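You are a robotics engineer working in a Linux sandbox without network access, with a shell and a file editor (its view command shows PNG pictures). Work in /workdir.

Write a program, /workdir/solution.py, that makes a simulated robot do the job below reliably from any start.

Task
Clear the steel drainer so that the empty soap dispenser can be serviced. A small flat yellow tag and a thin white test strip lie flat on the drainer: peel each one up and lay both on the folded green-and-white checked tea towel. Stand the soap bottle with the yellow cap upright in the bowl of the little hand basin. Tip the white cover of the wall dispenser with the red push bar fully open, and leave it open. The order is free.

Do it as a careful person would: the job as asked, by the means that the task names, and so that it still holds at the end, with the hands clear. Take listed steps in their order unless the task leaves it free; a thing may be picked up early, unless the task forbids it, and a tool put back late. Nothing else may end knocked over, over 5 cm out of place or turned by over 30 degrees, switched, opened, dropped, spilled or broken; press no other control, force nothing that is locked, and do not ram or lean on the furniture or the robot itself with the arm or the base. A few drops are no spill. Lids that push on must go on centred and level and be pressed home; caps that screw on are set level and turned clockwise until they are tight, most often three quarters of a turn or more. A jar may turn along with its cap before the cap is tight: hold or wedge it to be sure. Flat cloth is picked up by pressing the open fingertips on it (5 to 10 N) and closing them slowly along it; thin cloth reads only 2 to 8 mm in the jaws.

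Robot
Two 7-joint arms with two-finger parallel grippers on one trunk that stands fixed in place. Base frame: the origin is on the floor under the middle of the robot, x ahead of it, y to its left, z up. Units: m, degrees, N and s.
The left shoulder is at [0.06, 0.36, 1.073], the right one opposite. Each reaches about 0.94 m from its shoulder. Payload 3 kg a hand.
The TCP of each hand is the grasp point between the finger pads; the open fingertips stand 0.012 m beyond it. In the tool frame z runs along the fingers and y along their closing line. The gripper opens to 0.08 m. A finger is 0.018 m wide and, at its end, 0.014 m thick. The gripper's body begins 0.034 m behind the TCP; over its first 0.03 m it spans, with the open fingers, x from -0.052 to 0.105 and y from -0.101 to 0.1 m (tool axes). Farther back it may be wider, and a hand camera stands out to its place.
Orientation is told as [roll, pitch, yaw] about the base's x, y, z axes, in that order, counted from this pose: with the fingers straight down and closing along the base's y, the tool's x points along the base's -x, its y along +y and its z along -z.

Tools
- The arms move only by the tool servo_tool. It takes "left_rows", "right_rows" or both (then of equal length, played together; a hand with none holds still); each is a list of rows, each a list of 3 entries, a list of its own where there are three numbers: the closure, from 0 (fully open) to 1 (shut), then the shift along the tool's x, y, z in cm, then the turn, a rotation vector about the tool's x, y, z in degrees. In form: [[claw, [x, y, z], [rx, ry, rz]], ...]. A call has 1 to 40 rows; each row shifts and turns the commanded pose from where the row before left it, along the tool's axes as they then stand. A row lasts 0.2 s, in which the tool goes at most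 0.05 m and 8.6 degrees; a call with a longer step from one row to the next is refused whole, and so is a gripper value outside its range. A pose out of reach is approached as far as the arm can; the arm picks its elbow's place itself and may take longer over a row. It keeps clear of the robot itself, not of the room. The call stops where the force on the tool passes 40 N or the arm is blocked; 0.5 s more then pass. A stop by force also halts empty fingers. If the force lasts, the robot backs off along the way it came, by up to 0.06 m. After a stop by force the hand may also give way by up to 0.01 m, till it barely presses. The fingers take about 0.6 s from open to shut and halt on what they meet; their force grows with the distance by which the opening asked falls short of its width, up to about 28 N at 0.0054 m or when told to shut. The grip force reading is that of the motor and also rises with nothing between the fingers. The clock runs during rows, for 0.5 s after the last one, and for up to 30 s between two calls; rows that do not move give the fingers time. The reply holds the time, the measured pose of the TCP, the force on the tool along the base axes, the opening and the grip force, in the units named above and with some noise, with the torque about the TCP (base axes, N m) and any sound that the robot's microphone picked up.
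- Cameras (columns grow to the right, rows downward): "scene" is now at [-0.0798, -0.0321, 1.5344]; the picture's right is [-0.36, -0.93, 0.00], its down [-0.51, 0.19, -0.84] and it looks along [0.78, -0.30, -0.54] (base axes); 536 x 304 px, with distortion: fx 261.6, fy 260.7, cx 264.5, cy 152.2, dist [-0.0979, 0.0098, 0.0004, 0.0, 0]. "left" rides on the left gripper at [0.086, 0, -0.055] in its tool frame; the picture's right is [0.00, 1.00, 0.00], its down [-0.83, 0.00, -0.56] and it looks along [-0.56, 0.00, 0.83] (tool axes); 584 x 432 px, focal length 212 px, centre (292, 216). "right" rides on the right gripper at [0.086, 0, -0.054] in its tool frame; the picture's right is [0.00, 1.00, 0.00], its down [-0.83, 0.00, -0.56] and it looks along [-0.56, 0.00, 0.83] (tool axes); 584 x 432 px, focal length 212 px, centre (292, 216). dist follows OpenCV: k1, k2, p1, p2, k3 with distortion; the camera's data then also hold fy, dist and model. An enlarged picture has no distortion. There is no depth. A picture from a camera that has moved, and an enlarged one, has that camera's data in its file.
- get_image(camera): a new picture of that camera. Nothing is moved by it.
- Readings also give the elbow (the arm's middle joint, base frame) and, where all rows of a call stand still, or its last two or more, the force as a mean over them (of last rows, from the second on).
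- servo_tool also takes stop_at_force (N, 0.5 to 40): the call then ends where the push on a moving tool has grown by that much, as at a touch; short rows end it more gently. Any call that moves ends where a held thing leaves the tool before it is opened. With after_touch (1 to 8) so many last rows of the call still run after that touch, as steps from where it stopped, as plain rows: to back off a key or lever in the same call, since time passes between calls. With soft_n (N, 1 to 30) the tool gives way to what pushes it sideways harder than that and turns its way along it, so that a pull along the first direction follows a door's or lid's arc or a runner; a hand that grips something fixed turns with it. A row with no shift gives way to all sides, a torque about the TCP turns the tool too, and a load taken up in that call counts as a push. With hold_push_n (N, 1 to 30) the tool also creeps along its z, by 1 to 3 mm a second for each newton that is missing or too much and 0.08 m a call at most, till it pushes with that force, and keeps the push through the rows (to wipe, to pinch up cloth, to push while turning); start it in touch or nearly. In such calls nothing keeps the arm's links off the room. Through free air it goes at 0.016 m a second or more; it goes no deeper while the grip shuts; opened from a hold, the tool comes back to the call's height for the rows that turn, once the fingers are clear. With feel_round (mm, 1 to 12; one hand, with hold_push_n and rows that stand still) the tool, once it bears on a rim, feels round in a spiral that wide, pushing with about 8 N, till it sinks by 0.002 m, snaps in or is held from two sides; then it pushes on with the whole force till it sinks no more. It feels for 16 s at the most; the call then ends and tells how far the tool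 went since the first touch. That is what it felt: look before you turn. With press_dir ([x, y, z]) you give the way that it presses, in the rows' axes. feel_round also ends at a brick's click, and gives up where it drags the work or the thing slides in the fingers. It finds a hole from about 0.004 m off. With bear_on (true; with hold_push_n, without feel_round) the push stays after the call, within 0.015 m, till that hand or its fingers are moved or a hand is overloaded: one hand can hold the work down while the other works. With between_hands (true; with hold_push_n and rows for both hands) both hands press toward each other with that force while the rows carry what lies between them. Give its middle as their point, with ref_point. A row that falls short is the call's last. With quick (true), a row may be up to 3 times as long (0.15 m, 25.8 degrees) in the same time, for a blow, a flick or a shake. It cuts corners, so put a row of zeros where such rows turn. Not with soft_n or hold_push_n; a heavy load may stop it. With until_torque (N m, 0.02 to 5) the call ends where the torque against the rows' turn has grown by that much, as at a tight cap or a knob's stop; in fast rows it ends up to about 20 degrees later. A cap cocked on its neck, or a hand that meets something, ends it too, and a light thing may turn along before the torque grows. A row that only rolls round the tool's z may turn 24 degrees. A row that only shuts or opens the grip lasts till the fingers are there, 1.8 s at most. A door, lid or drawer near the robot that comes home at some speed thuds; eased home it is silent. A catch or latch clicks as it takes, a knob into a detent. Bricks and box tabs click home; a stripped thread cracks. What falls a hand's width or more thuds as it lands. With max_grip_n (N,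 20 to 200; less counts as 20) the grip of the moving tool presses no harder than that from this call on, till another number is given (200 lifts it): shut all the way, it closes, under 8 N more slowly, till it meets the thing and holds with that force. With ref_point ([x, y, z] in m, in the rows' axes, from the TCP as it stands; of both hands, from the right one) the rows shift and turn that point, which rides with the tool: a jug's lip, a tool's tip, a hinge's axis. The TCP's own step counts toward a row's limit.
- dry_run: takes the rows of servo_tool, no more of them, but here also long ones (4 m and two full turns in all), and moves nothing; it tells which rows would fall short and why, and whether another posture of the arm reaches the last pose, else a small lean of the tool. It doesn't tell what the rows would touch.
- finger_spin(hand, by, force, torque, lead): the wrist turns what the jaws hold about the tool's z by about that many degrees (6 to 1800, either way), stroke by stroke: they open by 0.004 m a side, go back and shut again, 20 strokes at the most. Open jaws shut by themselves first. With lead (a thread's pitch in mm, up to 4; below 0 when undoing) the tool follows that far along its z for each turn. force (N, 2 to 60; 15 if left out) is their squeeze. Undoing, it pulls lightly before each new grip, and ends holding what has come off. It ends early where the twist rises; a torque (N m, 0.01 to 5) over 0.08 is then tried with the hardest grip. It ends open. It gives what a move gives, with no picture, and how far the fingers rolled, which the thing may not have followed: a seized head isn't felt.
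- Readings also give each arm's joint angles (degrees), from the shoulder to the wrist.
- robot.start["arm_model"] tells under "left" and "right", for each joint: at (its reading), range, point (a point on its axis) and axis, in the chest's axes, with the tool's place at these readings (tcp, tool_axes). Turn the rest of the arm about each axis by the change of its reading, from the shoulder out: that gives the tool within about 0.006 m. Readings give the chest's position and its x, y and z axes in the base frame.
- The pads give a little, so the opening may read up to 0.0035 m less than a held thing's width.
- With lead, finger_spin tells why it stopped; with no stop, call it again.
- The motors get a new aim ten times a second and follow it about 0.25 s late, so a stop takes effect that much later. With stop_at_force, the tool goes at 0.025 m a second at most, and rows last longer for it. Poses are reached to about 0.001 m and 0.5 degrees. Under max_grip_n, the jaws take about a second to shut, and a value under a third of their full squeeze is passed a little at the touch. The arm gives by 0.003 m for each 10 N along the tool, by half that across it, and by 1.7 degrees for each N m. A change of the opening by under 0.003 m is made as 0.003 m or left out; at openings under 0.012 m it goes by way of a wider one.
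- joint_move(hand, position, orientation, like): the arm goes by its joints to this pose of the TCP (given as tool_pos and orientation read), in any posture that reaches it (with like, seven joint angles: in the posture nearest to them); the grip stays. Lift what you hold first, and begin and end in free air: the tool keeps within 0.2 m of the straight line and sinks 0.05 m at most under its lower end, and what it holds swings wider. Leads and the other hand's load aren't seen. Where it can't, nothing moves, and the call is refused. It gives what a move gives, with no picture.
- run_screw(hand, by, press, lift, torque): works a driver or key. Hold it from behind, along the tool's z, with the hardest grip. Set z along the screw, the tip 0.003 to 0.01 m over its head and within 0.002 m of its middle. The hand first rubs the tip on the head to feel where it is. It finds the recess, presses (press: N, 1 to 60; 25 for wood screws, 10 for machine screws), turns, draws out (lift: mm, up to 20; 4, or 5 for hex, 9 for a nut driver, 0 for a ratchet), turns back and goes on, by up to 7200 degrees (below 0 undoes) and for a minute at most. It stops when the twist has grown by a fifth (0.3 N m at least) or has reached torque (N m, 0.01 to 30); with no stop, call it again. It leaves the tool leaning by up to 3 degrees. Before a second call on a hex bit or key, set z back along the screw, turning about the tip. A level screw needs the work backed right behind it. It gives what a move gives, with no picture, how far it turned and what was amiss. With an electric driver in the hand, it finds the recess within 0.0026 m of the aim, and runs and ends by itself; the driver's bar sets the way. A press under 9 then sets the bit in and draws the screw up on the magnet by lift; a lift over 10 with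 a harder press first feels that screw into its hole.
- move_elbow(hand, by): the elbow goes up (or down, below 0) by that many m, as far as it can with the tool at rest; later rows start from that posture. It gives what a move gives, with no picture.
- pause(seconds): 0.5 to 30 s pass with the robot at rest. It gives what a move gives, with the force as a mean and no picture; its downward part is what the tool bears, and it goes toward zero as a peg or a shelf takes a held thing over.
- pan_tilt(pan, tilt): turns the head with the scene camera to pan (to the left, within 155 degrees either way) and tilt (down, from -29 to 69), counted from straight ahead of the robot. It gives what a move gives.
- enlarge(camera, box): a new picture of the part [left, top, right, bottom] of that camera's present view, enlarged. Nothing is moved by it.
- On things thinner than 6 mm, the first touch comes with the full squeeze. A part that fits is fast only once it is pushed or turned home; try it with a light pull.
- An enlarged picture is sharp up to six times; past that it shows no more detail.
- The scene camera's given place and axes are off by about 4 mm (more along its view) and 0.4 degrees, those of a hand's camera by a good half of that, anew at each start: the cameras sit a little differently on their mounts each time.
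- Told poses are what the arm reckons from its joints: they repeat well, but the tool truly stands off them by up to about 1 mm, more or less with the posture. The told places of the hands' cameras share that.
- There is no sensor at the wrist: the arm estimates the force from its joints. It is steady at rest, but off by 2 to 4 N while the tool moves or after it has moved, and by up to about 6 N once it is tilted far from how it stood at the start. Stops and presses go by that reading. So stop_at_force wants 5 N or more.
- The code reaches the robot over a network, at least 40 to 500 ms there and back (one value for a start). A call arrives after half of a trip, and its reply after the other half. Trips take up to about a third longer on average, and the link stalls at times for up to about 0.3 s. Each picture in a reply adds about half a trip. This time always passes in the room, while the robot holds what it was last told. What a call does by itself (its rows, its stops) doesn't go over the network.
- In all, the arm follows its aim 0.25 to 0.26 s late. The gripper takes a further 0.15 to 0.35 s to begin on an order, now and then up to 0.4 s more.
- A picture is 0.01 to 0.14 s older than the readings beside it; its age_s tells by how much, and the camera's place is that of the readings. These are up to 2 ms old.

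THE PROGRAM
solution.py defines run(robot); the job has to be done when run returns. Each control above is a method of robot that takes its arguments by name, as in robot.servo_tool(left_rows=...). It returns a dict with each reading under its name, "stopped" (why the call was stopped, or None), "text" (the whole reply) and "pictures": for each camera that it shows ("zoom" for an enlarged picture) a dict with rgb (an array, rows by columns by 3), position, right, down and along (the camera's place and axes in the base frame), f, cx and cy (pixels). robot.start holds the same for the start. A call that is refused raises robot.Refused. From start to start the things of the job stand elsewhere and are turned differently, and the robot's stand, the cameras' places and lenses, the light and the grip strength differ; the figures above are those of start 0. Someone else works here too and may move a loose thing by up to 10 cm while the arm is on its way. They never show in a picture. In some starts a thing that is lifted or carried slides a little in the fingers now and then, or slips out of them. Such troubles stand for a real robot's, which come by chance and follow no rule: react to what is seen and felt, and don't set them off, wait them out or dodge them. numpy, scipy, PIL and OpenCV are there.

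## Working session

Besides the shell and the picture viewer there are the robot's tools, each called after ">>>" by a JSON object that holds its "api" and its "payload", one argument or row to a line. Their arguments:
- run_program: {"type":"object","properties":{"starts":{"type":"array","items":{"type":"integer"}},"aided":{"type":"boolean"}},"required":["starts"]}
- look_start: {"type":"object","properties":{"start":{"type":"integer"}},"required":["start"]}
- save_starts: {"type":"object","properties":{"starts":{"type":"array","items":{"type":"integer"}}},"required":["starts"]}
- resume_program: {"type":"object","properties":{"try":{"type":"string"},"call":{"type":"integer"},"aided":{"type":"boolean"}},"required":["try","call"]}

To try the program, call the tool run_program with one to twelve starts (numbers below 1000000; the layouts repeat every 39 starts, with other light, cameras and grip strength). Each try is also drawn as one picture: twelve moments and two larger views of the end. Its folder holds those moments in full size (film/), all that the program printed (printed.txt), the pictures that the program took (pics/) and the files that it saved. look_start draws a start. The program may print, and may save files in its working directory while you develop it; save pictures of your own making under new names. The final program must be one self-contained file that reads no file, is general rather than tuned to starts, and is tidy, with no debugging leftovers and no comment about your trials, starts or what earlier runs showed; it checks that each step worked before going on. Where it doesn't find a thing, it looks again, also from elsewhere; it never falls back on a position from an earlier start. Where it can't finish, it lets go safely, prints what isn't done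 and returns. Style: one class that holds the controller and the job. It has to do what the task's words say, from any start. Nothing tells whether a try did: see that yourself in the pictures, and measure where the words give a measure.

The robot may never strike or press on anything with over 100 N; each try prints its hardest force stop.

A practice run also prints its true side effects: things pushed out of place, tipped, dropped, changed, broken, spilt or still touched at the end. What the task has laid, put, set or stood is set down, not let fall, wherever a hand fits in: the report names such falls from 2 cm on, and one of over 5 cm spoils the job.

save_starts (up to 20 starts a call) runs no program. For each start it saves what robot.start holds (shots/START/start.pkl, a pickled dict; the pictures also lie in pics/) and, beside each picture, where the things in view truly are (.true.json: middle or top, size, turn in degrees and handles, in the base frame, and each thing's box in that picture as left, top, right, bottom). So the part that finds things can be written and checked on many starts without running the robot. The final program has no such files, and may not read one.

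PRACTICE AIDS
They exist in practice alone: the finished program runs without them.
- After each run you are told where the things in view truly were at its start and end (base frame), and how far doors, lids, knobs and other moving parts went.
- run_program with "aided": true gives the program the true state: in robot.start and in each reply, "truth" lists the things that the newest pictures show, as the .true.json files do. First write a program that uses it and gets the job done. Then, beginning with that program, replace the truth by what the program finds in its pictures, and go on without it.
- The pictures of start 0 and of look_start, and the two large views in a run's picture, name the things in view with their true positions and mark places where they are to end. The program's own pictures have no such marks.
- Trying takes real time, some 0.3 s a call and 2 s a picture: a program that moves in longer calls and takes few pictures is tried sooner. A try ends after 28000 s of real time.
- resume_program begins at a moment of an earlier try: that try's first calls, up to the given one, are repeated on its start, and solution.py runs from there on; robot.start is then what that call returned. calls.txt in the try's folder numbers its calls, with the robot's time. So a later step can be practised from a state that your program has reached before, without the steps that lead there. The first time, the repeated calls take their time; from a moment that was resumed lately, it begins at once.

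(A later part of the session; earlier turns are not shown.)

View /workdir/view/m1.png

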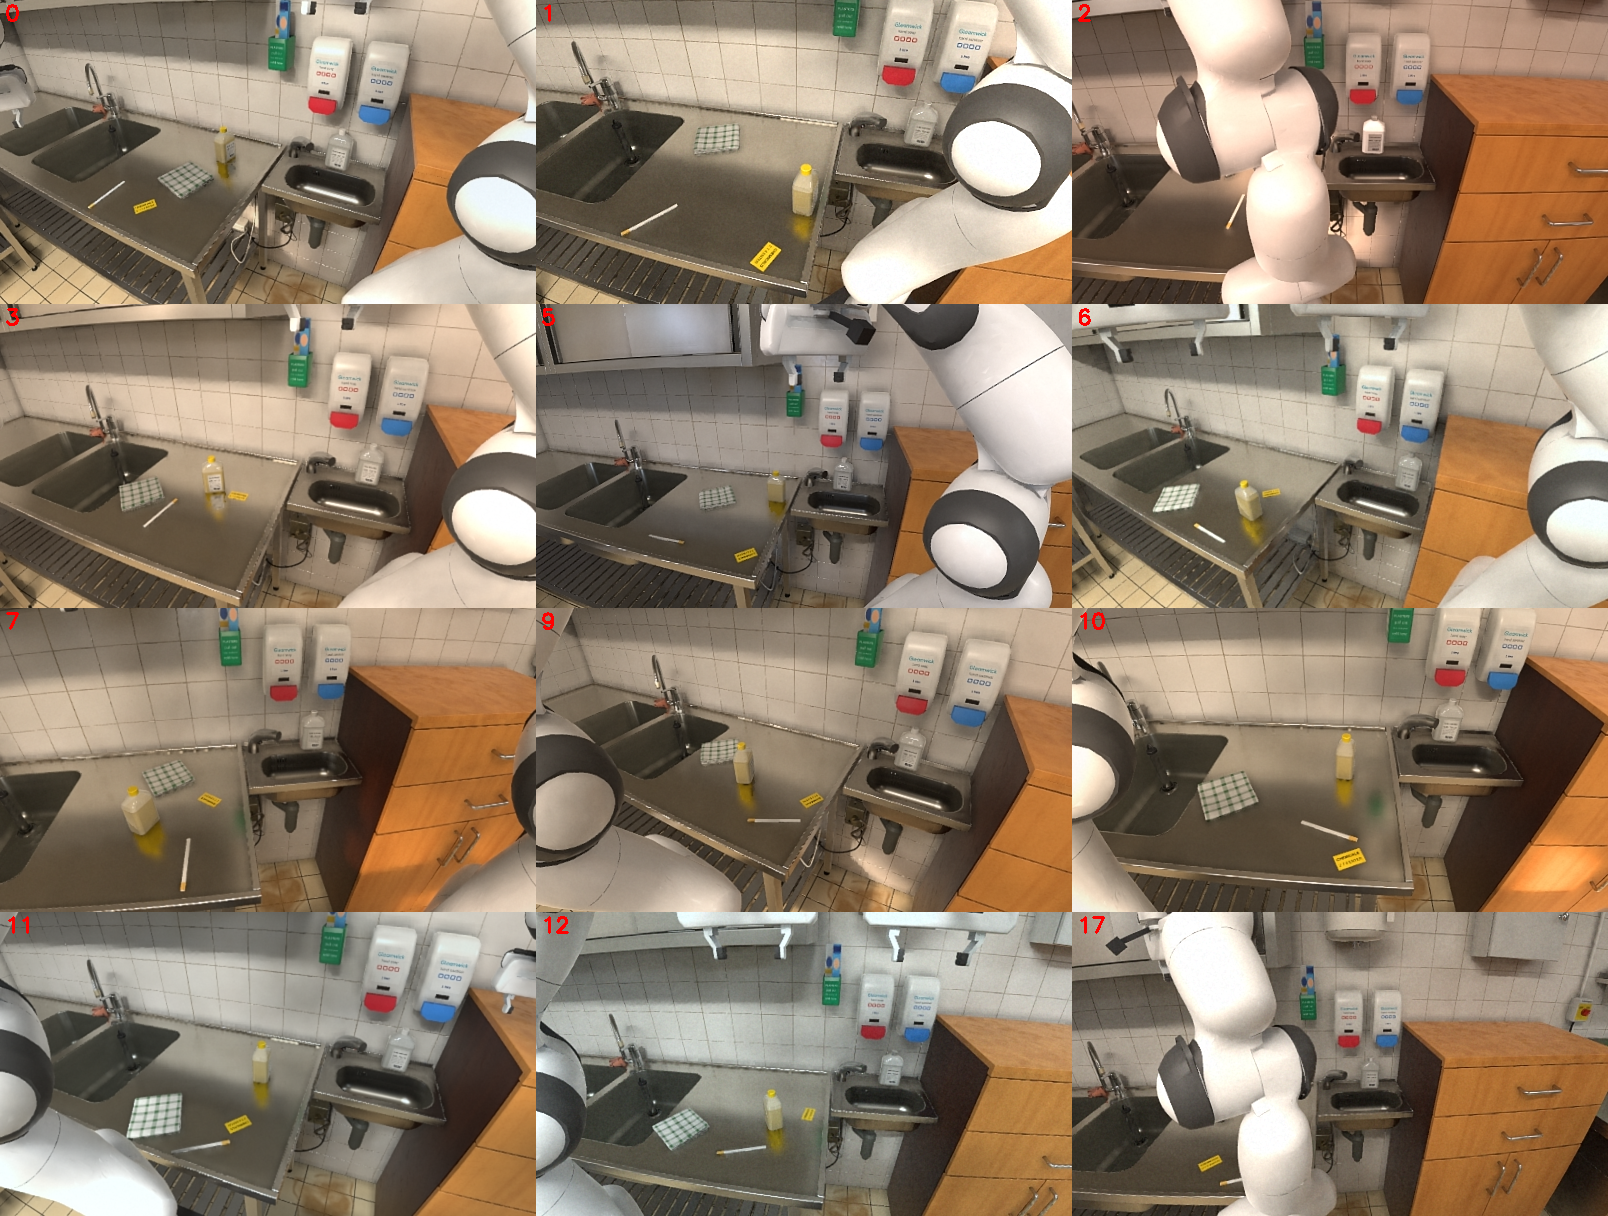

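```bash
cd /workdir; cat > dev/truth.py <<'E'
import json,pickle,numpy as np
def truth(s):
    th={}
    for c in ['scene','right','left']:
        for t in json.load(open(f'/workdir/shots/{s}/pics/000_{c}.true.json'))['things']:
            th[t['name']]=t
    return th
def start(s): return pickle.load(open(f'/workdir/shots/{s}/start.pkl','rb'))
def room(th):
    c=th['hand soap dispenser cover']
    a=np.array(c['axis'],float); a/=np.linalg.norm(a)
    n=np.array([a[1],-a[0],0])
    R=np.array([n,a,[0,0,1]]).T
    o=np.array(c['pivot']); o[2]=0
    return R,o
if __name__=='__main__':
    for s in range(39):
        th=truth(s); R,o=room(th)
        f=lambda p:np.round(R.T@(np.array(p)-o),3)[:2]
        yaw=np.degrees(np.arctan2(R[1,0],R[0,0]))
        print(s,'yaw %.0f'%yaw,'robot',f([0,0,0]),*[f"{n.split()[-1]}{f(th[n]['centre'])}{(th[n]['yaw']-yaw+180)%360-180:.0f}" for n in ['plastic code tag','sanitiser test stick','folded tea towel','hand soap refill']])
    print(json.dumps(truth(11)))
E
python3 dev/truth.py
```

```text
0 yaw -45 robot [-0.938 -0.092] tag[-0.561  0.457]-33 stick[-0.576  0.631]-179 towel[-0.38   0.424]-17 refill[-0.19   0.361]-13
1 yaw -45 robot [-0.937  0.209] tag[-0.624  0.273]159 stick[-0.598  0.617]145 towel[-0.206  0.602]-157 refill[-0.443  0.216]-4
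2 yaw 45 robot [-1.087 -0.042] tag[-0.501  0.338]-169 stick[-0.445  0.424]179 towel[-0.145  0.525]-137 refill[-0.359  0.296]-13
3 yaw -45 robot [-0.987  0.058] tag[-0.311  0.332]-88 stick[-0.486  0.549]-6 towel[-0.422  0.697]-41 refill[-0.301  0.436]-61
4 yaw -45 robot [-0.937  0.008] tag[-0.623  0.477]74 stick[-0.519  0.31 ]77 towel[-0.185  0.46 ]-57 refill[-0.297  0.296]27
5 yaw -45 robot [-1.137  0.008] tag[-0.587  0.232]132 stick[-0.592  0.559]-89 towel[-0.28   0.516]36 refill[-0.221  0.233]89
6 yaw -45 robot [-0.937 -0.192] tag[-0.342  0.327]135 stick[-0.622  0.378]87 towel[-0.545  0.663]131 refill[-0.478  0.315]79
7 yaw -0 robot [-0.937  0.208] tag[-0.333  0.286]51 stick[-0.571  0.343]179 towel[-0.189  0.443]-62 refill[-0.421  0.478]149
8 yaw -45 robot [-0.887  0.058] tag[-0.476  0.339]-34 stick[-0.591  0.423]-102 towel[-0.22   0.385]-79 refill[-0.307  0.226]-93
9 yaw -0 robot [-0.937 -0.092] tag[-0.404  0.218]153 stick[-0.54   0.281]116 towel[-0.308  0.687]-139 refill[-0.403  0.486]22
10 yaw -0 robot [-0.937  0.308] tag[-0.616  0.306]-65 stick[-0.535  0.364]-108 towel[-0.423  0.685]124 refill[-0.288  0.33 ]-7
11 yaw -0 robot [-0.887  0.058] tag[-0.507  0.335]140 stick[-0.618  0.398]-57 towel[-0.563  0.589]122 refill[-0.273  0.345]8
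12 yaw -0 robot [-0.987  0.158] tag[-0.327  0.237]-9 stick[-0.54   0.435]109 towel[-0.473  0.696]-33 refill[-0.395  0.361]29
13 yaw -0 robot [-0.937  0.208] tag[-0.578  0.246]55 stick[-0.591  0.518]179 towel[-0.265  0.53 ]-2 refill[-0.33   0.342]35
14 yaw -45 robot [-0.937 -0.192] tag[-0.356  0.409]-173 stick[-0.45   0.325]143 towel[-0.496  0.631]105 refill[-0.198  0.328]-166
15 yaw -45 robot [-0.937  0.108] tag[-0.474  0.224]-12 stick[-0.581  0.26 ]135 towel[-0.274  0.601]-148 refill[-0.564  0.434]123
16 yaw -45 robot [-0.887  0.058] tag[-0.585  0.234]-170 stick[-0.62   0.527]-92 towel[-0.278  0.535]-112 refill[-0.467  0.433]-49
17 yaw 45 robot [-1.137  0.008] tag[-0.549  0.516]-51 stick[-0.616  0.374]106 towel[-0.208  0.571]46 refill[-0.384  0.329]-172
18 yaw -0 robot [-0.887 -0.142] tag[-0.435  0.388]-2 stick[-0.584  0.389]-56 towel[-0.266  0.665]173 refill[-0.207  0.282]72
19 yaw -45 robot [-0.887  0.058] tag[-0.566  0.301]178 stick[-0.631  0.584]-116 towel[-0.207  0.353]-58 refill[-0.529  0.421]-75
20 yaw -0 robot [-0.937  0.208] tag[-0.558  0.243]-30 stick[-0.568  0.521]-110 towel[-0.162  0.559]12 refill[-0.351  0.41 ]23
21 yaw -0 robot [-0.937  0.408] tag[-0.613  0.511]108 stick[-0.515  0.399]155 towel[-0.444  0.671]-171 refill[-0.183  0.348]-40
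22 yaw -0 robot [-0.937  0.108] tag[-0.621  0.293]-142 stick[-0.602  0.412]-38 towel[-0.174  0.595]108 refill[-0.457  0.267]-68
23 yaw -0 robot [-0.937  0.008] tag[-0.473  0.276]-173 stick[-0.39   0.315]-98 towel[-0.177  0.604]9 refill[-0.318  0.211]-2
24 yaw -0 robot [-0.937  0.308] tag[-0.59   0.256]38 stick[-0.615  0.58 ]-96 towel[-0.173  0.565]-35 refill[-0.332  0.265]-60
25 yaw -0 robot [-0.937  0.408] tag[-0.39   0.218]-45 stick[-0.538  0.216]164 towel[-0.236  0.602]-155 refill[-0.436  0.368]163
26 yaw -0 robot [-0.987  0.158] tag[-0.503  0.252]70 stick[-0.538  0.647]87 towel[-0.191  0.548]133 refill[-0.22   0.319]-131
27 yaw -45 robot [-0.987 -0.042] tag[-0.639  0.225]-113 stick[-0.621  0.354]-116 towel[-0.49   0.544]-102 refill[-0.175  0.291]9
28 yaw -0 robot [-0.937  0.008] tag[-0.488  0.292]44 stick[-0.602  0.438]109 towel[-0.319  0.681]-145 refill[-0.482  0.436]79
29 yaw -0 robot [-0.887 -0.042] tag[-0.493  0.319]-153 stick[-0.522  0.627]102 towel[-0.261  0.673]44 refill[-0.283  0.321]95
30 yaw -45 robot [-0.937  0.209] tag[-0.618  0.501]112 stick[-0.538  0.627]-123 towel[-0.224  0.558]13 refill[-0.379  0.288]29
31 yaw -45 robot [-0.987 -0.042] tag[-0.636  0.404]-82 stick[-0.583  0.455]81 towel[-0.409  0.508]116 refill[-0.297  0.256]154
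32 yaw -45 robot [-0.937  0.209] tag[-0.625  0.382]17 stick[-0.562  0.511]-142 towel[-0.232  0.594]70 refill[-0.403  0.27 ]-69
33 yaw -45 robot [-0.887  0.058] tag[-0.503  0.465]114 stick[-0.581  0.266]111 towel[-0.552  0.681]-19 refill[-0.167  0.287]-45
34 yaw -0 robot [-0.887  0.058] tag[-0.532  0.235]166 stick[-0.542  0.389]136 towel[-0.214  0.696]-134 refill[-0.392  0.273]80
35 yaw -45 robot [-0.937  0.008] tag[-0.633  0.221]49 stick[-0.576  0.523]82 towel[-0.187  0.455]-12 refill[-0.411  0.36 ]78
36 yaw -0 robot [-0.937  0.008] tag[-0.337  0.321]-21 stick[-0.548  0.487]-77 towel[-0.275  0.488]-50 refill[-0.346  0.224]123
37 yaw -45 robot [-0.987  0.058] tag[-0.492  0.232]2 stick[-0.547  0.565]-100 towel[-0.189  0.613]-19 refill[-0.367  0.36 ]153
38 yaw -45 robot [-0.937  0.209] tag[-0.336  0.329]-37 stick[-0.612  0.371]-83 towel[-0.245  0.692]61 refill[-0.463  0.302]-156
{"plastic code tag": {"name": "plastic code tag", "centre": [0.38, 0.277, 0.913], "size": [0.07, 0.04, 0.002], "yaw": 140.0, "tilt": 0, "foot_top_z": [0.912, 0.914], "box": [303, 136, 328, 162]}, "folded tea towel": {"name": "folded tea towel", "centre": [0.324, 0.531, 0.92], "size": [0.158, 0.164, 0.017], "yaw": 122.0, "tilt": 0, "foot_top_z": [0.911, 0.929], "box": [369, 89, 436, 166]}, "sanitiser test stick": {"name": "sanitiser test stick", "centre": [0.269, 0.34, 0.914], "size": [0.16, 0.01, 0.004], "yaw": -57.0, "tilt": 0, "foot_top_z": [0.912, 0.916], "box": [315, 90, 368, 128]}, "hand soap refill": {"name": "hand soap refill", "centre": [0.614, 0.287, 0.984], "size": [0.081, 0.055, 0.144], "yaw": 8.0, "tilt": 0, "foot_top_z": [0.912, 1.056], "box": [306, 203, 325, 240]}, "hand basin": {"name": "hand basin", "top": [0.718, -0.137, 0.78], "size": [0.24, 0.1], "yaw": -90.0}, "hand soap dispenser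 cover": {"name": "hand soap dispenser cover", "centre": [0.829, -0.058, 1.306], "handles": [[0.83, -0.122, 1.21]], "moves": "turns", "axis": [0.0, 1.0, 0.0], "pivot": [0.887, -0.058, 1.398], "now": 0.0, "shut_open": [0.0, 85.0], "box": [159, 306, 233, 395]}, "hand sanitiser push bar": {"name": "hand sanitiser push bar", "centre": [0.791, -0.236, 1.18], "handles": [[0.781, -0.236, 1.178]], "moves": "slides", "axis": [1.0, 0.0, 0.0], "now": -0.0, "shut_open": [0.0, 0.012], "box": [132, 296, 159, 315]}, "hand sanitiser dispenser cover": {"name": "hand sanitiser dispenser cover", "centre": [0.829, -0.236, 1.306], "handles": [[0.83, -0.3, 1.21]], "moves": "turns", "axis": [0.0, 1.0, 0.0], "pivot": [0.887, -0.236, 1.398], "now": 0.0, "shut_open": [0.0, 85.0], "box": [121, 314, 168, 381]}, "hand soap push bar": {"name": "hand soap push bar", "centre": [0.791, -0.058, 1.18], "handles": [[0.781, -0.058, 1.178]], "moves": "slides", "axis": [1.0, 0.0, 0.0], "now": -0.0, "shut_open": [0.0, 0.012], "box": [204, 296, 224, 315]}, "upper linen drawer": {"name": "upper linen drawer", "centre": [0.573, -0.74, 1.074], "handles": [[0.392, -0.74, 1.111]], "moves": "slides", "axis": [-1.0, 0.0, 0.0], "now": 0.0, "shut_open": [0.0, 0.336], "box": [0, 176, 105, 220]}}
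```

```bash
cd /workdir; cat > dev/lib0.py <<'E'
import numpy as np, time, pickle
from scipy.spatial.transform import Rotation as Rot
R0=np.diag([-1.,1.,-1.])
def rpy2R(o): return Rot.from_euler('xyz',o,degrees=True).as_matrix()@R0
def R2rpy(R): return Rot.from_matrix(R@R0).as_euler('xyz',degrees=True)
def unit(v): v=np.array(v,float); return v/np.linalg.norm(v)
def frame(z,y):
    z=unit(z); y=np.array(y,float); y=unit(y-z*(y@z)); return np.array([np.cross(y,z),y,z]).T
class C:
    def __init__(s,robot):
        s.r=robot; s.st=robot.start; s.claw={'left':0.,'right':0.}
        s.th={}
        s.upd(robot.start)
    def upd(s,d):
        if 'left_tool_pos' in d: s.st=d
        for t in (d.get('truth') or []):
            s.th[t['name']]=t
        return d
    def room(s):
        c=s.th['hand soap dispenser cover']
        a=unit(c['axis']); s.RR=np.array([[a[1],-a[0],0],a,[0,0,1]]).T; s.o=np.array(c['pivot'])*[1,1,0]
    def P(s,*p): return s.o+s.RR@np.array(p,float)
    def V(s,*p): return s.RR@np.array(p,float)
    def inroom(s,p): return s.RR.T@(np.array(p)-s.o)
    def pose(s,h): return np.array(s.st[h+'_tool_pos']),rpy2R(s.st[h+'_orientation'])
    def rows(s,h,p,R=None,step=0.045,ang=8.0,claw=None,frm=None):
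        p0,Ra=frm or s.pose(h)
        if R is None: R=Ra
        rv=Rot.from_matrix(Ra.T@R).as_rotvec()
        n=max(1,int(np.ceil(max(np.linalg.norm(p-p0)/step,np.degrees(np.linalg.norm(rv))/ang))))
        out=[]
        if claw is not None: s.claw[h]=claw
        for i in range(n):
            Ri=Ra@Rot.from_rotvec(rv*i/n).as_matrix()
            out.append([s.claw[h],(Ri.T@(p-p0)/n*100).tolist(),(np.degrees(rv)/n).tolist()])
        return out
    def servo(s,h,rows,**k):
        for i in range(0,len(rows),40):
            d=s.upd(s.r.servo_tool(**{h+'_rows':rows[i:i+40]},**k))
            if d['stopped']: break
        return d
    def go(s,h,p,R=None,step=0.045,ang=8.0,claw=None,**k):
        d=s.servo(h,s.rows(h,np.array(p),R,step,ang,claw),**k)
        s.log(h,'go',np.array(p))
        return d
    def grip(s,h,claw,n=1,**k):
        s.claw[h]=claw
        d=s.servo(h,[[claw,[0,0,0],[0,0,0]]]*n,**k); s.log(h,'grip'); return d
    def log(s,h,w,p=None):
        d=s.st
        print(w,'t',d['t'],h,'room',np.round(s.inroom(d[h+'_tool_pos']),4),'err',None if p is None else np.round((d[h+'_tool_pos']-p)*1000,1),'ori',d[h+'_orientation'],'F',d[h+'_force'],'gap',d[h+'_finger_gap'],d[h+'_finger_force'],'stop',d['stopped'])
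    def img(s,c): return s.upd(s.r.get_image(camera=c))['pictures'][c]
    def zoom(s,c,box): return s.upd(s.r.enlarge(camera=c,box=box))['pictures']['zoom']
E
cat dev/lib0.py > solution.py; cat >> solution.py <<'E'
def run(robot):
    c=C(robot); c.room()
    print([a for a in dir(robot) if not a.startswith('_')])
    d=robot.pan_tilt(pan=-10,tilt=20); print(d.keys()); print(d['text']); print(d['pictures'].keys())
    d=robot.enlarge(camera='scene',box=[230,30,360,160]); print(d.keys(), d['text']); print({k:(v if k!='rgb' else v.shape) for k,v in d['pictures']['zoom'].items()})
    h='right'
    d=c.go(h,c.P(-0.45,-0.0,1.35),frame(c.V(1,0,-0.5),c.V(0,1,0)))
    print(d.keys(),d['text'],d['pictures'].keys())
    d=robot.get_image(camera='right'); print(d.keys(),d['text'])
    R=frame(c.V(1,0,-0.6),c.V(0,-1,0))
    d=robot.dry_run(right_rows=c.rows(h,c.P(-0.25,0,1.25),R,step=1,ang=180)); print(d)
    c.go(h,c.P(-0.25,-0.0,1.25),frame(c.V(1,0,-0.4),c.V(0,1,0)))
    c.img(h)
    c.go(h,c.P(-0.25,0.12,1.25),frame(c.V(1,-0.0,-0.4),c.V(0,1,0)))
    c.img(h)
    c.go(h,c.P(-0.25,-0.12,1.25),frame(c.V(1,-0.0,-0.4),c.V(0,1,0)))
    c.img(h)
    c.go(h,c.P(-0.25,-0.05,1.08),frame(c.V(0,-0.0,-1),c.V(0,1,0)))
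    c.img(h)
E
```

```text
(no output)
```

>>> {"api": "run_program", "payload": {
  "starts": [7],
  "aided": true
}}

```text
start 7: the program ran to its end; ended at 17 s after 13 calls; force stops 0; side effects: none; picture: runs/003_start7/film.png
truly, at the start (base frame, m): plastic code tag middle [0.604, 0.078, 0.913], turned 51.0 degrees; folded tea towel middle [0.748, 0.235, 0.92], turned -62.0 degrees; sanitiser test stick middle [0.366, 0.135, 0.914], turned 179.0 degrees; hand soap refill middle [0.516, 0.27, 0.984], turned 149.0 degrees; hand basin top [0.768, -0.287, 0.78], turned -90.0 degrees; hand soap dispenser cover middle [0.879, -0.208, 1.306], turned to 0.0 degrees (shut 0.0, open 85.0)
truly, at the end (base frame, m): plastic code tag middle [0.604, 0.078, 0.913], turned 51.0 degrees; folded tea towel middle [0.748, 0.235, 0.92], turned -62.0 degrees; sanitiser test stick middle [0.366, 0.135, 0.914], turned 179.0 degrees; hand soap refill middle [0.516, 0.27, 0.984], turned 149.0 degrees; hand basin top [0.768, -0.287, 0.78], turned -90.0 degrees; hand soap dispenser cover middle [0.879, -0.208, 1.306], turned to 0.0 degrees (shut 0.0, open 85.0); hand soap push bar middle [0.841, -0.208, 1.18], slid to -0.0 (shut 0.0, open 0.012); hand sanitiser push bar middle [0.841, -0.386, 1.18], slid to -0.0 (shut 0.0, open 0.012); large hand sanitiser refill middle [0.9, -0.352, 0.989], turned -94.0 degrees; hand sanitiser dispenser cover middle [0.879, -0.386, 1.306], turned to 0.0 degrees (shut 0.0, open 85.0); blue plaster pack middle [0.878, -0.042, 1.397], turned -90.0 degrees; right door of the right wall cupboard middle [0.574, 0.302, 1.834], slid to 0.0 (shut 0.0, open 0.38)
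truly, parts that move: hand soap dispenser cover turns from 0 (shut) to 85 (open) degrees: 0 at the start, 0 to 0 on the way, 0 at the end; hand soap push bar slides from 0 (shut) to 12 (open) mm: -0 at the start, -0 to -0 on the way, -0 at the end; hand sanitiser push bar slides from 0 (shut) to 12 (open) mm: -0 at the start, -0 to -0 on the way, -0 at the end; hand sanitiser dispenser cover turns from 0 (shut) to 85 (open) degrees: 0 at the start, 0 to 0 on the way, 0 at the end; right door of the right wall cupboard slides from 0 (shut) to 380 (open) mm: 0 at the start, 0 to 0 on the way, 0 at the end
lder); short by 0.031 m and 26.0 degrees; another posture of the arm reaches the last pose)', 'right hand would fall short': 'row 1 (row 1: joint 7 at its end (1 is at the shoulder); short by 0.031 m and 26.0 degrees; another posture of the arm reaches the last pose)', 'truth': [{'name': 'plastic code tag', 'centre': [0.604, 0.078, 0.913], 'size': [0.07, 0.04, 0.002], 'yaw': 51.0, 'tilt': 0, 'foot_top_z': [0.912, 0.914]}, {'name': 'folded tea towel', 'centre': [0.748, 0.235, 0.92], 'size': [0.158, 0.164, 0.017], 'yaw': -62.0, 'tilt': 0, 'foot_top_z': [0.911, 0.929]}, {'name': 'sanitiser test stick', 'centre': [0.366, 0.135, 0.914], 'size': [0.16, 0.01, 0.004], 'yaw': 179.0, 'tilt': 0, 'foot_top_z': [0.912, 0.916]}, {'name': 'hand soap refill', 'centre': [0.516, 0.27, 0.984], 'size': [0.081, 0.055, 0.144], 'yaw': 149.0, 'tilt': 0, 'foot_top_z': [0.912, 1.056]}, {'name': 'hand basin', 'top': [0.768, -0.287, 0.78], 'size': [0.24, 0.1], 'yaw': -90.0}, {'name': 'hand soap dispenser cover', 'centre': [0.879, -0.208, 1.306], 'handles': [[0.88, -0.272, 1.21]], 'moves': 'turns', 'axis': [0.0, 1.0, 0.0], 'pivot': [0.937, -0.208, 1.398], 'now': 0.0, 'shut_open': [0.0, 85.0]}, {'name':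 'hand soap push bar', 'centre': [0.841, -0.208, 1.18], 'handles': [[0.831, -0.208, 1.178]], 'moves': 'slides', 'axis': [1.0, 0.0, 0.0], 'now': -0.0, 'shut_open': [0.0, 0.012]}, {'name': 'blue plaster pack', 'centre': [0.878, -0.042, 1.397], 'size': [0.03, 0.024, 0.226], 'yaw': -90.0, 'tilt': 0, 'foot_top_z': [1.284, 1.51]}, {'name': 'hand sanitiser push bar', 'centre': [0.841, -0.386, 1.18], 'handles': [[0.831, -0.386, 1.178]], 'moves': 'slides', 'axis': [1.0, 0.0, 0.0], 'now': -0.0, 'shut_open': [0.0, 0.012]}, {'name': 'hand sanitiser dispenser cover', 'centre': [0.879, -0.386, 1.306], 'handles': [[0.88, -0.45, 1.21]], 'moves': 'turns', 'axis': [0.0, 1.0, 0.0], 'pivot': [0.937, -0.386, 1.398], 'now': 0.0, 'shut_open': [0.0, 85.0]}], 'pictures': {}}
go t 7.2 right room [-2.4920e-01 -3.0000e-04  1.2497e+00] err [ 0.8 -0.3 -0.3] ori [0.2, -68.2, -0.2] F [0.3, 0.0, 0.5] gap 0.0799 0.0 stop None
go t 9.2 right room [-0.2507  0.1198  1.2491] err [-0.7 -0.2 -0.9] ori [0.2, -68.1, -0.4] F [-0.2, -0.8, 0.8] gap 0.0799 0.0 stop None
go t 11.7 right room [-0.249  -0.1201  1.2522] err [ 1.  -0.1  2.2] ori [-0.9, -68.2, 1.2] F [0.5, -0.8, 0.3] gap 0.0799 0.0 stop None
go t 16.2 right room [-0.2503 -0.0492  1.0797] err [-0.3  0.8 -0.3] ori [0.3, 0.1, 0.1] F [0.6, -0.4, 0.9] gap 0.0799 0.1 stop None
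```

```bash
cd /workdir; ls runs/003_start7 runs/003_start7/*/; cat runs/003_start7/calls.txt | cut -c1-200; cut -c1-700 runs/003_start7/printed.txt | head -90
```

```text
runs/003_start7:
calls.txt
film
film.png
pics
printed.txt
solution.py

runs/003_start7/film/:
00_0s.png
01_0s.png
02_5s.png
03_5s.png
04_5s.png
05_5s.png
06_12s.png
07_12s.png
08_12s.png
09_12s.png
10_17s.png
11_17s.png

runs/003_start7/pics/:
000_left.json
000_left.png
000_right.json
000_right.png
000_scene.json
000_scene.png
002_zoom.json
002_zoom.png
004_right.json
004_right.png
008_right.json
008_right.png
010_right.json
010_right.png
013_right.json
013_right.png
015_right.json
015_right.png
1 1.4 s pan_tilt
2 1.7 s enlarge
3 4.5 s servo_tool
4 4.8 s get_image
5 5.3 s dry_run
6 7.2 s servo_tool
7 7.6 s get_image
8 9.2 s servo_tool
9 9.5 s get_image
10 11.7 s servo_tool
11 12.1 s get_image
12 16.2 s servo_tool
13 16.5 s get_image
['Refused', 'start']
dict_keys(['stopped', 'text', 't', 'left_tool_pos', 'left_orientation', 'left_force', 'left_torque', 'left_finger_gap', 'left_finger_force', 'left_joint angles', 'left_elbow', 'right_tool_pos', 'right_orientation', 'right_force', 'right_torque', 'right_finger_gap', 'right_finger_force', 'right_joint angles', 'right_elbow', 'chest position', 'chest axes', 'head pan, tilt', 'truth', 'pictures'])
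t: 1.4
left_tool_pos: [0.3092, 0.1307, 1.5191]
left_orientation: [0.0, 0.0, 0.0]
left_force: [-0.1, 0.0, 0.0]
left_torque: [0.0, -0.01, 0.0]
left_finger_gap: 0.0799
left_finger_force: 0.1
left_joint angles: [39.6, -8.4, 2.3, 53.8, 0.5, 134.7, 42.2]
left_elbow: [0.085, 0.3349, 1.398]
right_tool_pos: [0.3021, -0.1463, 1.5191]
right_orientation: [0.0, 0.0, 0.0]
right_force: [0.0, 0.0, 0.0]
right_torque: [0.0, -0.01, 0.0]
right_finger_gap: 0.0799
right_finger_force: 0.0
right_joint angles: [29.8, -11.7, 8.1, 57.3, 2.3, 134.3, 39.3]
right_elbow: [0.0679, -0.342, 1.3991]
chest position: [0.0001, -0.0, 1.0731]
chest axes: [[1.0, 0.0, 0.0], [0.0, 1.0, 0.0], [0.0, 0.0, 1.0]]
head pan, tilt: [-10.1, 20.1]
dict_keys([])
dict_keys(['stopped', 'text', '2.27 times; it has an f, cx and cy of its own', 'truth', 'pictures']) 2.27 times; it has an f, cx and cy of its own
{'position': array([-0.0712, -0.0165,  1.5552]), 'right': array([-0.1747, -0.9846,  0.    ]), 'down': array([-0.3376,  0.0599, -0.9394]), 'along': array([ 0.9249, -0.1641, -0.3429]), 'f': 613.5, 'cx': 195.6, 'cy': 288.2, 'age_s': 0.078, 'rgb': (306, 536, 3)}
go t 4.5 right room [-4.5010e-01  5.0000e-04  1.3503e+00] err [-0.1  0.5  0.3] ori [0.2, -63.6, -0.3] F [0.3, -0.2, 0.8] gap 0.0799 0.0 stop None
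dict_keys(['stopped', 'text', 't', 'left_tool_pos', 'left_orientation', 'left_force', 'left_torque', 'left_finger_gap', 'left_finger_force', 'left_joint angles', 'left_elbow', 'right_tool_pos', 'right_orientation', 'right_force', 'right_torque', 'right_finger_gap', 'right_finger_force', 'right_joint angles', 'right_elbow', "right joints allow a turn about the tool's z of", 'chest position', 'chest axes', 'head pan, tilt', 'truth', 'pictures']) t: 4.5
left_tool_pos: [0.3095, 0.1306, 1.5191]
left_orientation: [0.0, 0.0, 0.0]
left_force: [0.6, 0.6, 0.4]
left_torque: [-0.03, 0.07, 0.06]
left_finger_gap: 0.0799
left_finger_force: 0.1
left_joint angles: [39.6, -8.4, 2.3, 53.7, 0.4, 134.7, 42.2]
left_elbow: [0.085, 0.3349, 1.398]
right_tool_pos: [0.4869, -0.2075, 1.3503]
right_orientation: [0.2, -63.6, -0.3]
right_force: [0.3, -0.2, 0.8]
right_torque: [-0.1, 0.09, 0.35]
right_finger_gap: 0.0799
right_finger_force: 0.0
right_joint angles: [15.1, -44.1, 4.6, 141.7, -37.0, 25.4, 45.8]
right_elbow: [-0.097, -0.395, 1.3569]
right joints allow a turn about the tool's z of: [140.0, -270.0]
chest position: [0.0002, -0.0, 1.0731]
chest axes: [[1.0, 0.0, -0.0001], [0.0, 1.0, 0.0], [0.0001, 0.0, 1.0]]
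head pan, tilt: [-10.1, 20.1] dict_keys([])
dict_keys(['stopped', 'text', 'taken', 'truth', 'pictures']) taken
{'stopped': None, 'text': 'right hand would fall short: row 1 (row 1: joint 7 at its end (1 is at the shoulder); short by 0.031 m and 26.0 degrees; another posture of the arm reaches the last pose)', 'right hand would fall short': 'row 1 (row 1: joint 7 at its end (1 is at the shoulder); short by 0.031 m and 26.0 degrees; another posture of the arm reaches the last pose)', 'truth': [{'name': 'plastic code tag', 'centre': [0.604, 0.078, 0.913], 'size': [0.07, 0.04, 0.002], 'yaw': 51.0, 'tilt': 0, 'foot_top_z': [0.912, 0.914]}, {'name': 'folded tea towel', 'centre': [0.748, 0.235, 0.92], 'size': [0.158, 0.164, 0.017], 'yaw': -62.0, 'tilt': 0, 'foot_top_z': [0.911, 0.929]}, {'name': 'sanitiser 
go t 7.2 right room [-2.4920e-01 -3.0000e-04  1.2497e+00] err [ 0.8 -0.3 -0.3] ori [0.2, -68.2, -0.2] F [0.3, 0.0, 0.5] gap 0.0799 0.0 stop None
go t 9.2 right room [-0.2507  0.1198  1.2491] err [-0.7 -0.2 -0.9] ori [0.2, -68.1, -0.4] F [-0.2, -0.8, 0.8] gap 0.0799 0.0 stop None
go t 11.7 right room [-0.249  -0.1201  1.2522] err [ 1.  -0.1  2.2] ori [-0.9, -68.2, 1.2] F [0.5, -0.8, 0.3] gap 0.0799 0.0 stop None
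go t 16.2 right room [-0.2503 -0.0492  1.0797] err [-0.3  0.8 -0.3] ori [0.3, 0.1, 0.1] F [0.6, -0.4, 0.9] gap 0.0799 0.1 stop None
```

View /workdir/runs/003_start7/film.png

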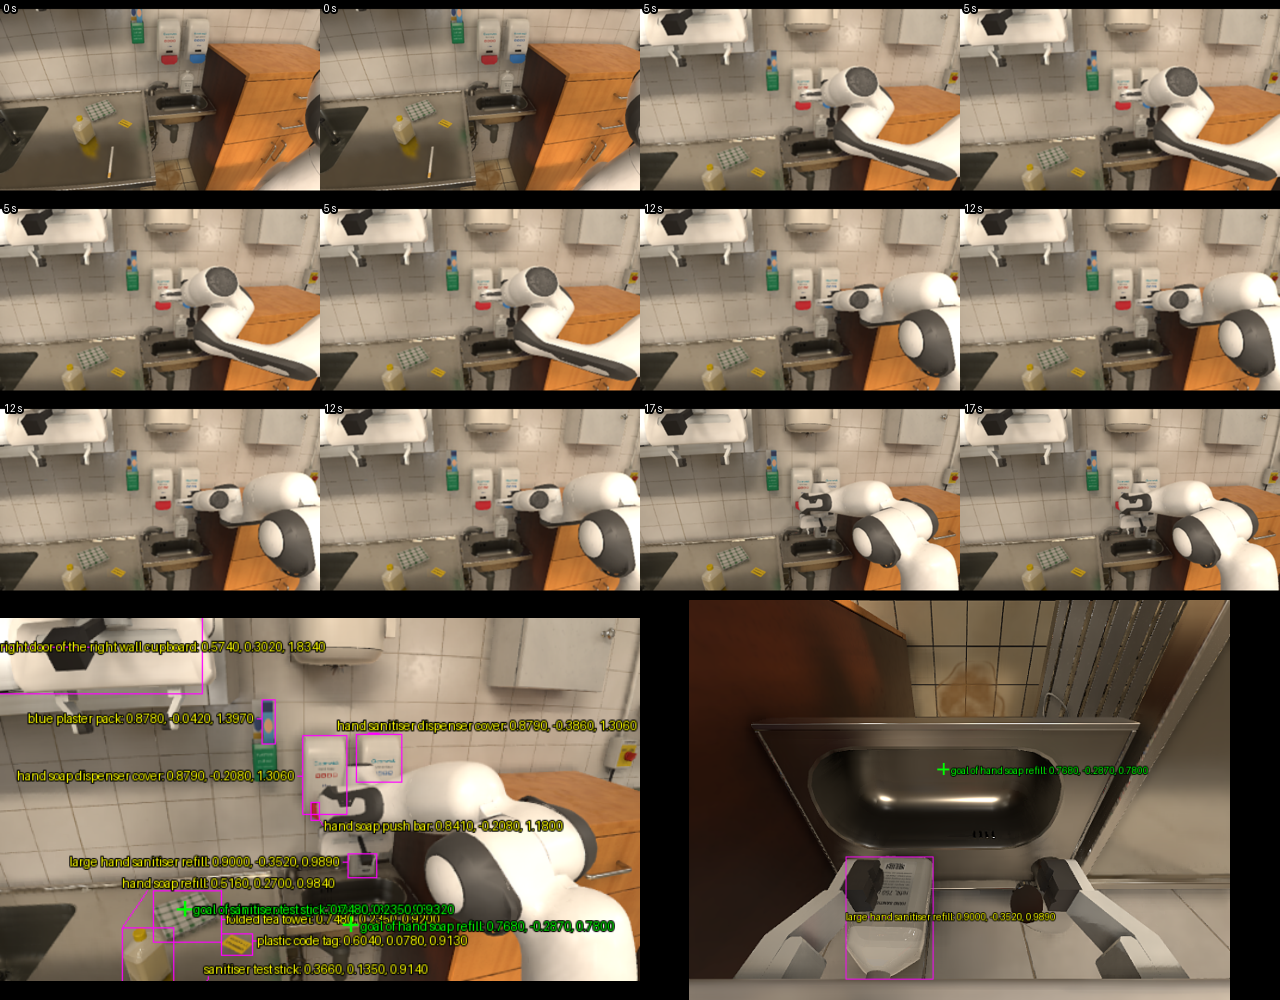

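```bash
cd /workdir; cat > dev/m.py <<'E'
import sys,cv2,numpy as np
out=sys.argv[1]; n=int(sys.argv[2]); sc=float(sys.argv[3])
ims=[cv2.imread(f) for f in sys.argv[4:]]
H=max(i.shape[0] for i in ims); W=max(i.shape[1] for i in ims)
o=[]
for f,i in zip(sys.argv[4:],ims):
    b=np.zeros((H,W,3),np.uint8); b[:i.shape[0],:i.shape[1]]=i
    b=cv2.resize(b,None,fx=sc,fy=sc,interpolation=cv2.INTER_AREA if sc<1 else cv2.INTER_CUBIC)
    p=f.split('/')
    cv2.putText(b,(p[1] if len(p)>2 else '')+' '+p[-1][:-4],(4,14),0,0.45,(0,255,255),1); o.append(b)
while len(o)%n: o.append(o[0]*0)
cv2.imwrite(out,np.vstack([np.hstack(o[i:i+n]) for i in range(0,len(o),n)]))
E
P=runs/003_start7/pics; python3 dev/m.py view/a.png 3 1 $P/002_zoom.png $P/004_right.png $P/008_right.png $P/010_right.png $P/013_right.png $P/015_right.png
```

```text
(no output)
```

View /workdir/view/a.png

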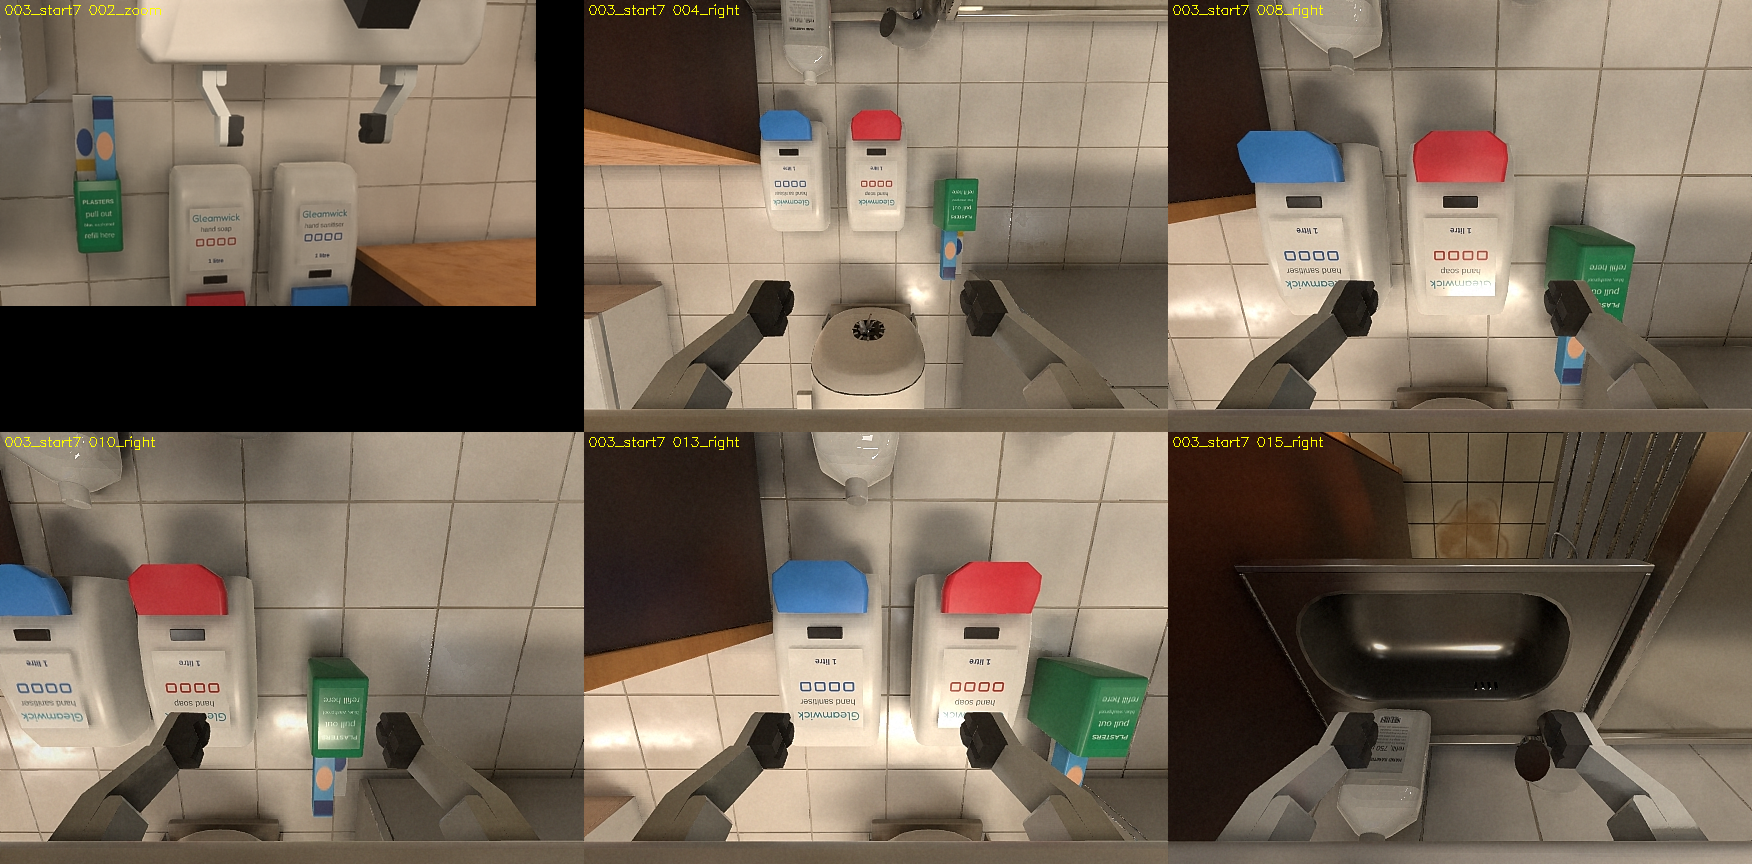

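```bash
cd /workdir; cat dev/lib0.py > solution.py; cat >> solution.py <<'E'
def run(robot):
    c=C(robot); c.room()
    h='right'
    c.go(h,c.P(-0.35,-0.0,1.25),frame(c.V(1,0,-0.5),c.V(0,1,0)))
    c.go(h,c.P(-0.17,0.0,1.12),frame(c.V(1,0,-0.0),c.V(0,1,0)))
    c.img(h); c.zoom(h,[192,116,392,316])
    c.go(h,c.P(-0.10,0.03,1.10),frame(c.V(1,0,0.3),c.V(0,1,0)))
    c.img(h); c.zoom(h,[142,66,442,366])
    c.go(h,c.P(-0.20,0.03,1.15),frame(c.V(1,0,0.0),c.V(0,1,0)))
    h='left'
    c.go('right',c.P(-0.45,-0.1,1.25),frame(c.V(1,0,-0.5),c.V(0,1,0)))
    c.go(h,c.P(-0.35,0.25,1.25),frame(c.V(1,0,-0.5),c.V(0,1,0)))
    c.go(h,c.P(-0.15,0.16,1.17),frame(c.V(0.7,-1,-0.1),c.V(1,1,0)))
    c.img(h); c.zoom(h,[192,116,392,316])
    c.go(h,c.P(-0.09,0.13,1.17),frame(c.V(0.4,-1,-0.3),c.V(1,1,0)))
    c.img(h); c.zoom(h,[192,116,392,316])
E
```

```text
(no output)
```

>>> {"api": "run_program", "payload": {
  "starts": [7],
  "aided": true
}}

```text
start 7: the program ran to its end; ended at 26 s after 16 calls; force stops 0; side effects: none; picture: runs/004_start7/film.png
truly, at the start (base frame, m): plastic code tag middle [0.604, 0.078, 0.913], turned 51.0 degrees; folded tea towel middle [0.748, 0.235, 0.92], turned -62.0 degrees; sanitiser test stick middle [0.366, 0.135, 0.914], turned 179.0 degrees; hand soap refill middle [0.516, 0.27, 0.984], turned 149.0 degrees; hand basin top [0.768, -0.287, 0.78], turned -90.0 degrees; hand soap dispenser cover middle [0.879, -0.208, 1.306], turned to 0.0 degrees (shut 0.0, open 85.0)
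truly, at the end (base frame, m): plastic code tag middle [0.604, 0.078, 0.913], turned 51.0 degrees; folded tea towel middle [0.748, 0.235, 0.92], turned -62.0 degrees; sanitiser test stick middle [0.366, 0.135, 0.914], turned 179.0 degrees; hand soap refill middle [0.516, 0.27, 0.984], turned 149.0 degrees; hand soap dispenser cover middle [0.879, -0.208, 1.306], turned to 0.0 degrees (shut 0.0, open 85.0); hand soap push bar middle [0.841, -0.208, 1.18], slid to -0.0 (shut 0.0, open 0.012); blue plaster pack middle [0.878, -0.042, 1.397], turned -90.0 degrees; wound wipe pack middle [0.915, -0.013, 1.398], turned -90.0 degrees; hand sanitiser push bar middle [0.841, -0.386, 1.18], slid to -0.0 (shut 0.0, open 0.012); hand sanitiser dispenser cover middle [0.879, -0.386, 1.306], turned to 0.0 degrees (shut 0.0, open 85.0); large hand sanitiser refill middle [0.9, -0.352, 0.989], turned -94.0 degrees
truly, parts that move: hand soap dispenser cover turns from 0 (shut) to 85 (open) degrees: 0 at the start, 0 to 0 on the way, 0 at the end; hand soap push bar slides from 0 (shut) to 12 (open) mm: -0 at the start, -0 to -0 on the way, -0 at the end; hand sanitiser push bar slides from 0 (shut) to 12 (open) mm: -0 at the start, -0 to -0 on the way, -0 at the end; hand sanitiser dispenser cover turns from 0 (shut) to 85 (open) degrees: 0 at the start, 0 to 0 on the way, 0 at the end
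go t 2.7 right room [-3.5010e-01  4.0000e-04  1.2499e+00] err [-0.1  0.4 -0.1] ori [-0.2, -63.3, 0.1] F [0.1, 0.3, 0.5] gap 0.0799 0.0 stop None
go t 6.9 right room [-1.7050e-01 -5.0000e-04  1.1212e+00] err [-0.5 -0.5  1.2] ori [-29.8, -90.0, 29.8] F [-0.2, 0.4, 0.9] gap 0.0799 0.0 stop None
go t 9.7 right room [-0.1662  0.0021  1.1206] err [-66.2 -27.9  20.6] ori [-166.5, -89.6, 166.5] F [-0.4, -0.4, 1.9] gap 0.0799 0.1 stop None
go t 12.0 right room [-0.2002  0.029   1.1498] err [-0.2 -1.  -0.2] ori [-123.1, -89.9, 123.0] F [-0.8, 0.0, 0.8] gap 0.0799 0.0 stop None
go t 14.2 right room [-0.4502 -0.0988  1.2495] err [-0.2  1.2 -0.5] ori [-0.3, -63.4, 0.2] F [0.1, 0.7, 0.3] gap 0.0799 0.1 stop None
go t 17.8 left room [-0.3506  0.25    1.2513] err [-0.6 -0.   1.3] ori [0.2, -63.4, -0.2] F [0.0, 0.9, -4.1] gap 0.0799 0.0 stop None
go t 22.7 left room [-0.1504  0.1592  1.1685] err [-0.4 -0.8 -1.5] ori [-13.2, -85.4, -41.8] F [0.0, 0.6, -3.9] gap 0.0799 0.1 stop None
go t 25.1 left room [-0.149   0.1585  1.1686] err [-59.   28.5  -1.4] ori [-11.8, -85.0, -43.5] F [0.4, -0.2, -3.2] gap 0.0799 0.1 stop None
```

```bash
cd /workdir; P=runs/004_start7/pics; ls $P | grep png | tr '\n' ' '; python3 dev/m.py view/a.png 2 1 $(ls $P/*.png | grep -v 000_ | sed -n '1p;2p;5p;6p')
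```

```text
000_left.png 000_right.png 000_scene.png 004_right.png 005_zoom.png 007_right.png 008_zoom.png 015_left.png 017_zoom.png 019_left.png 020_zoom.png 
```

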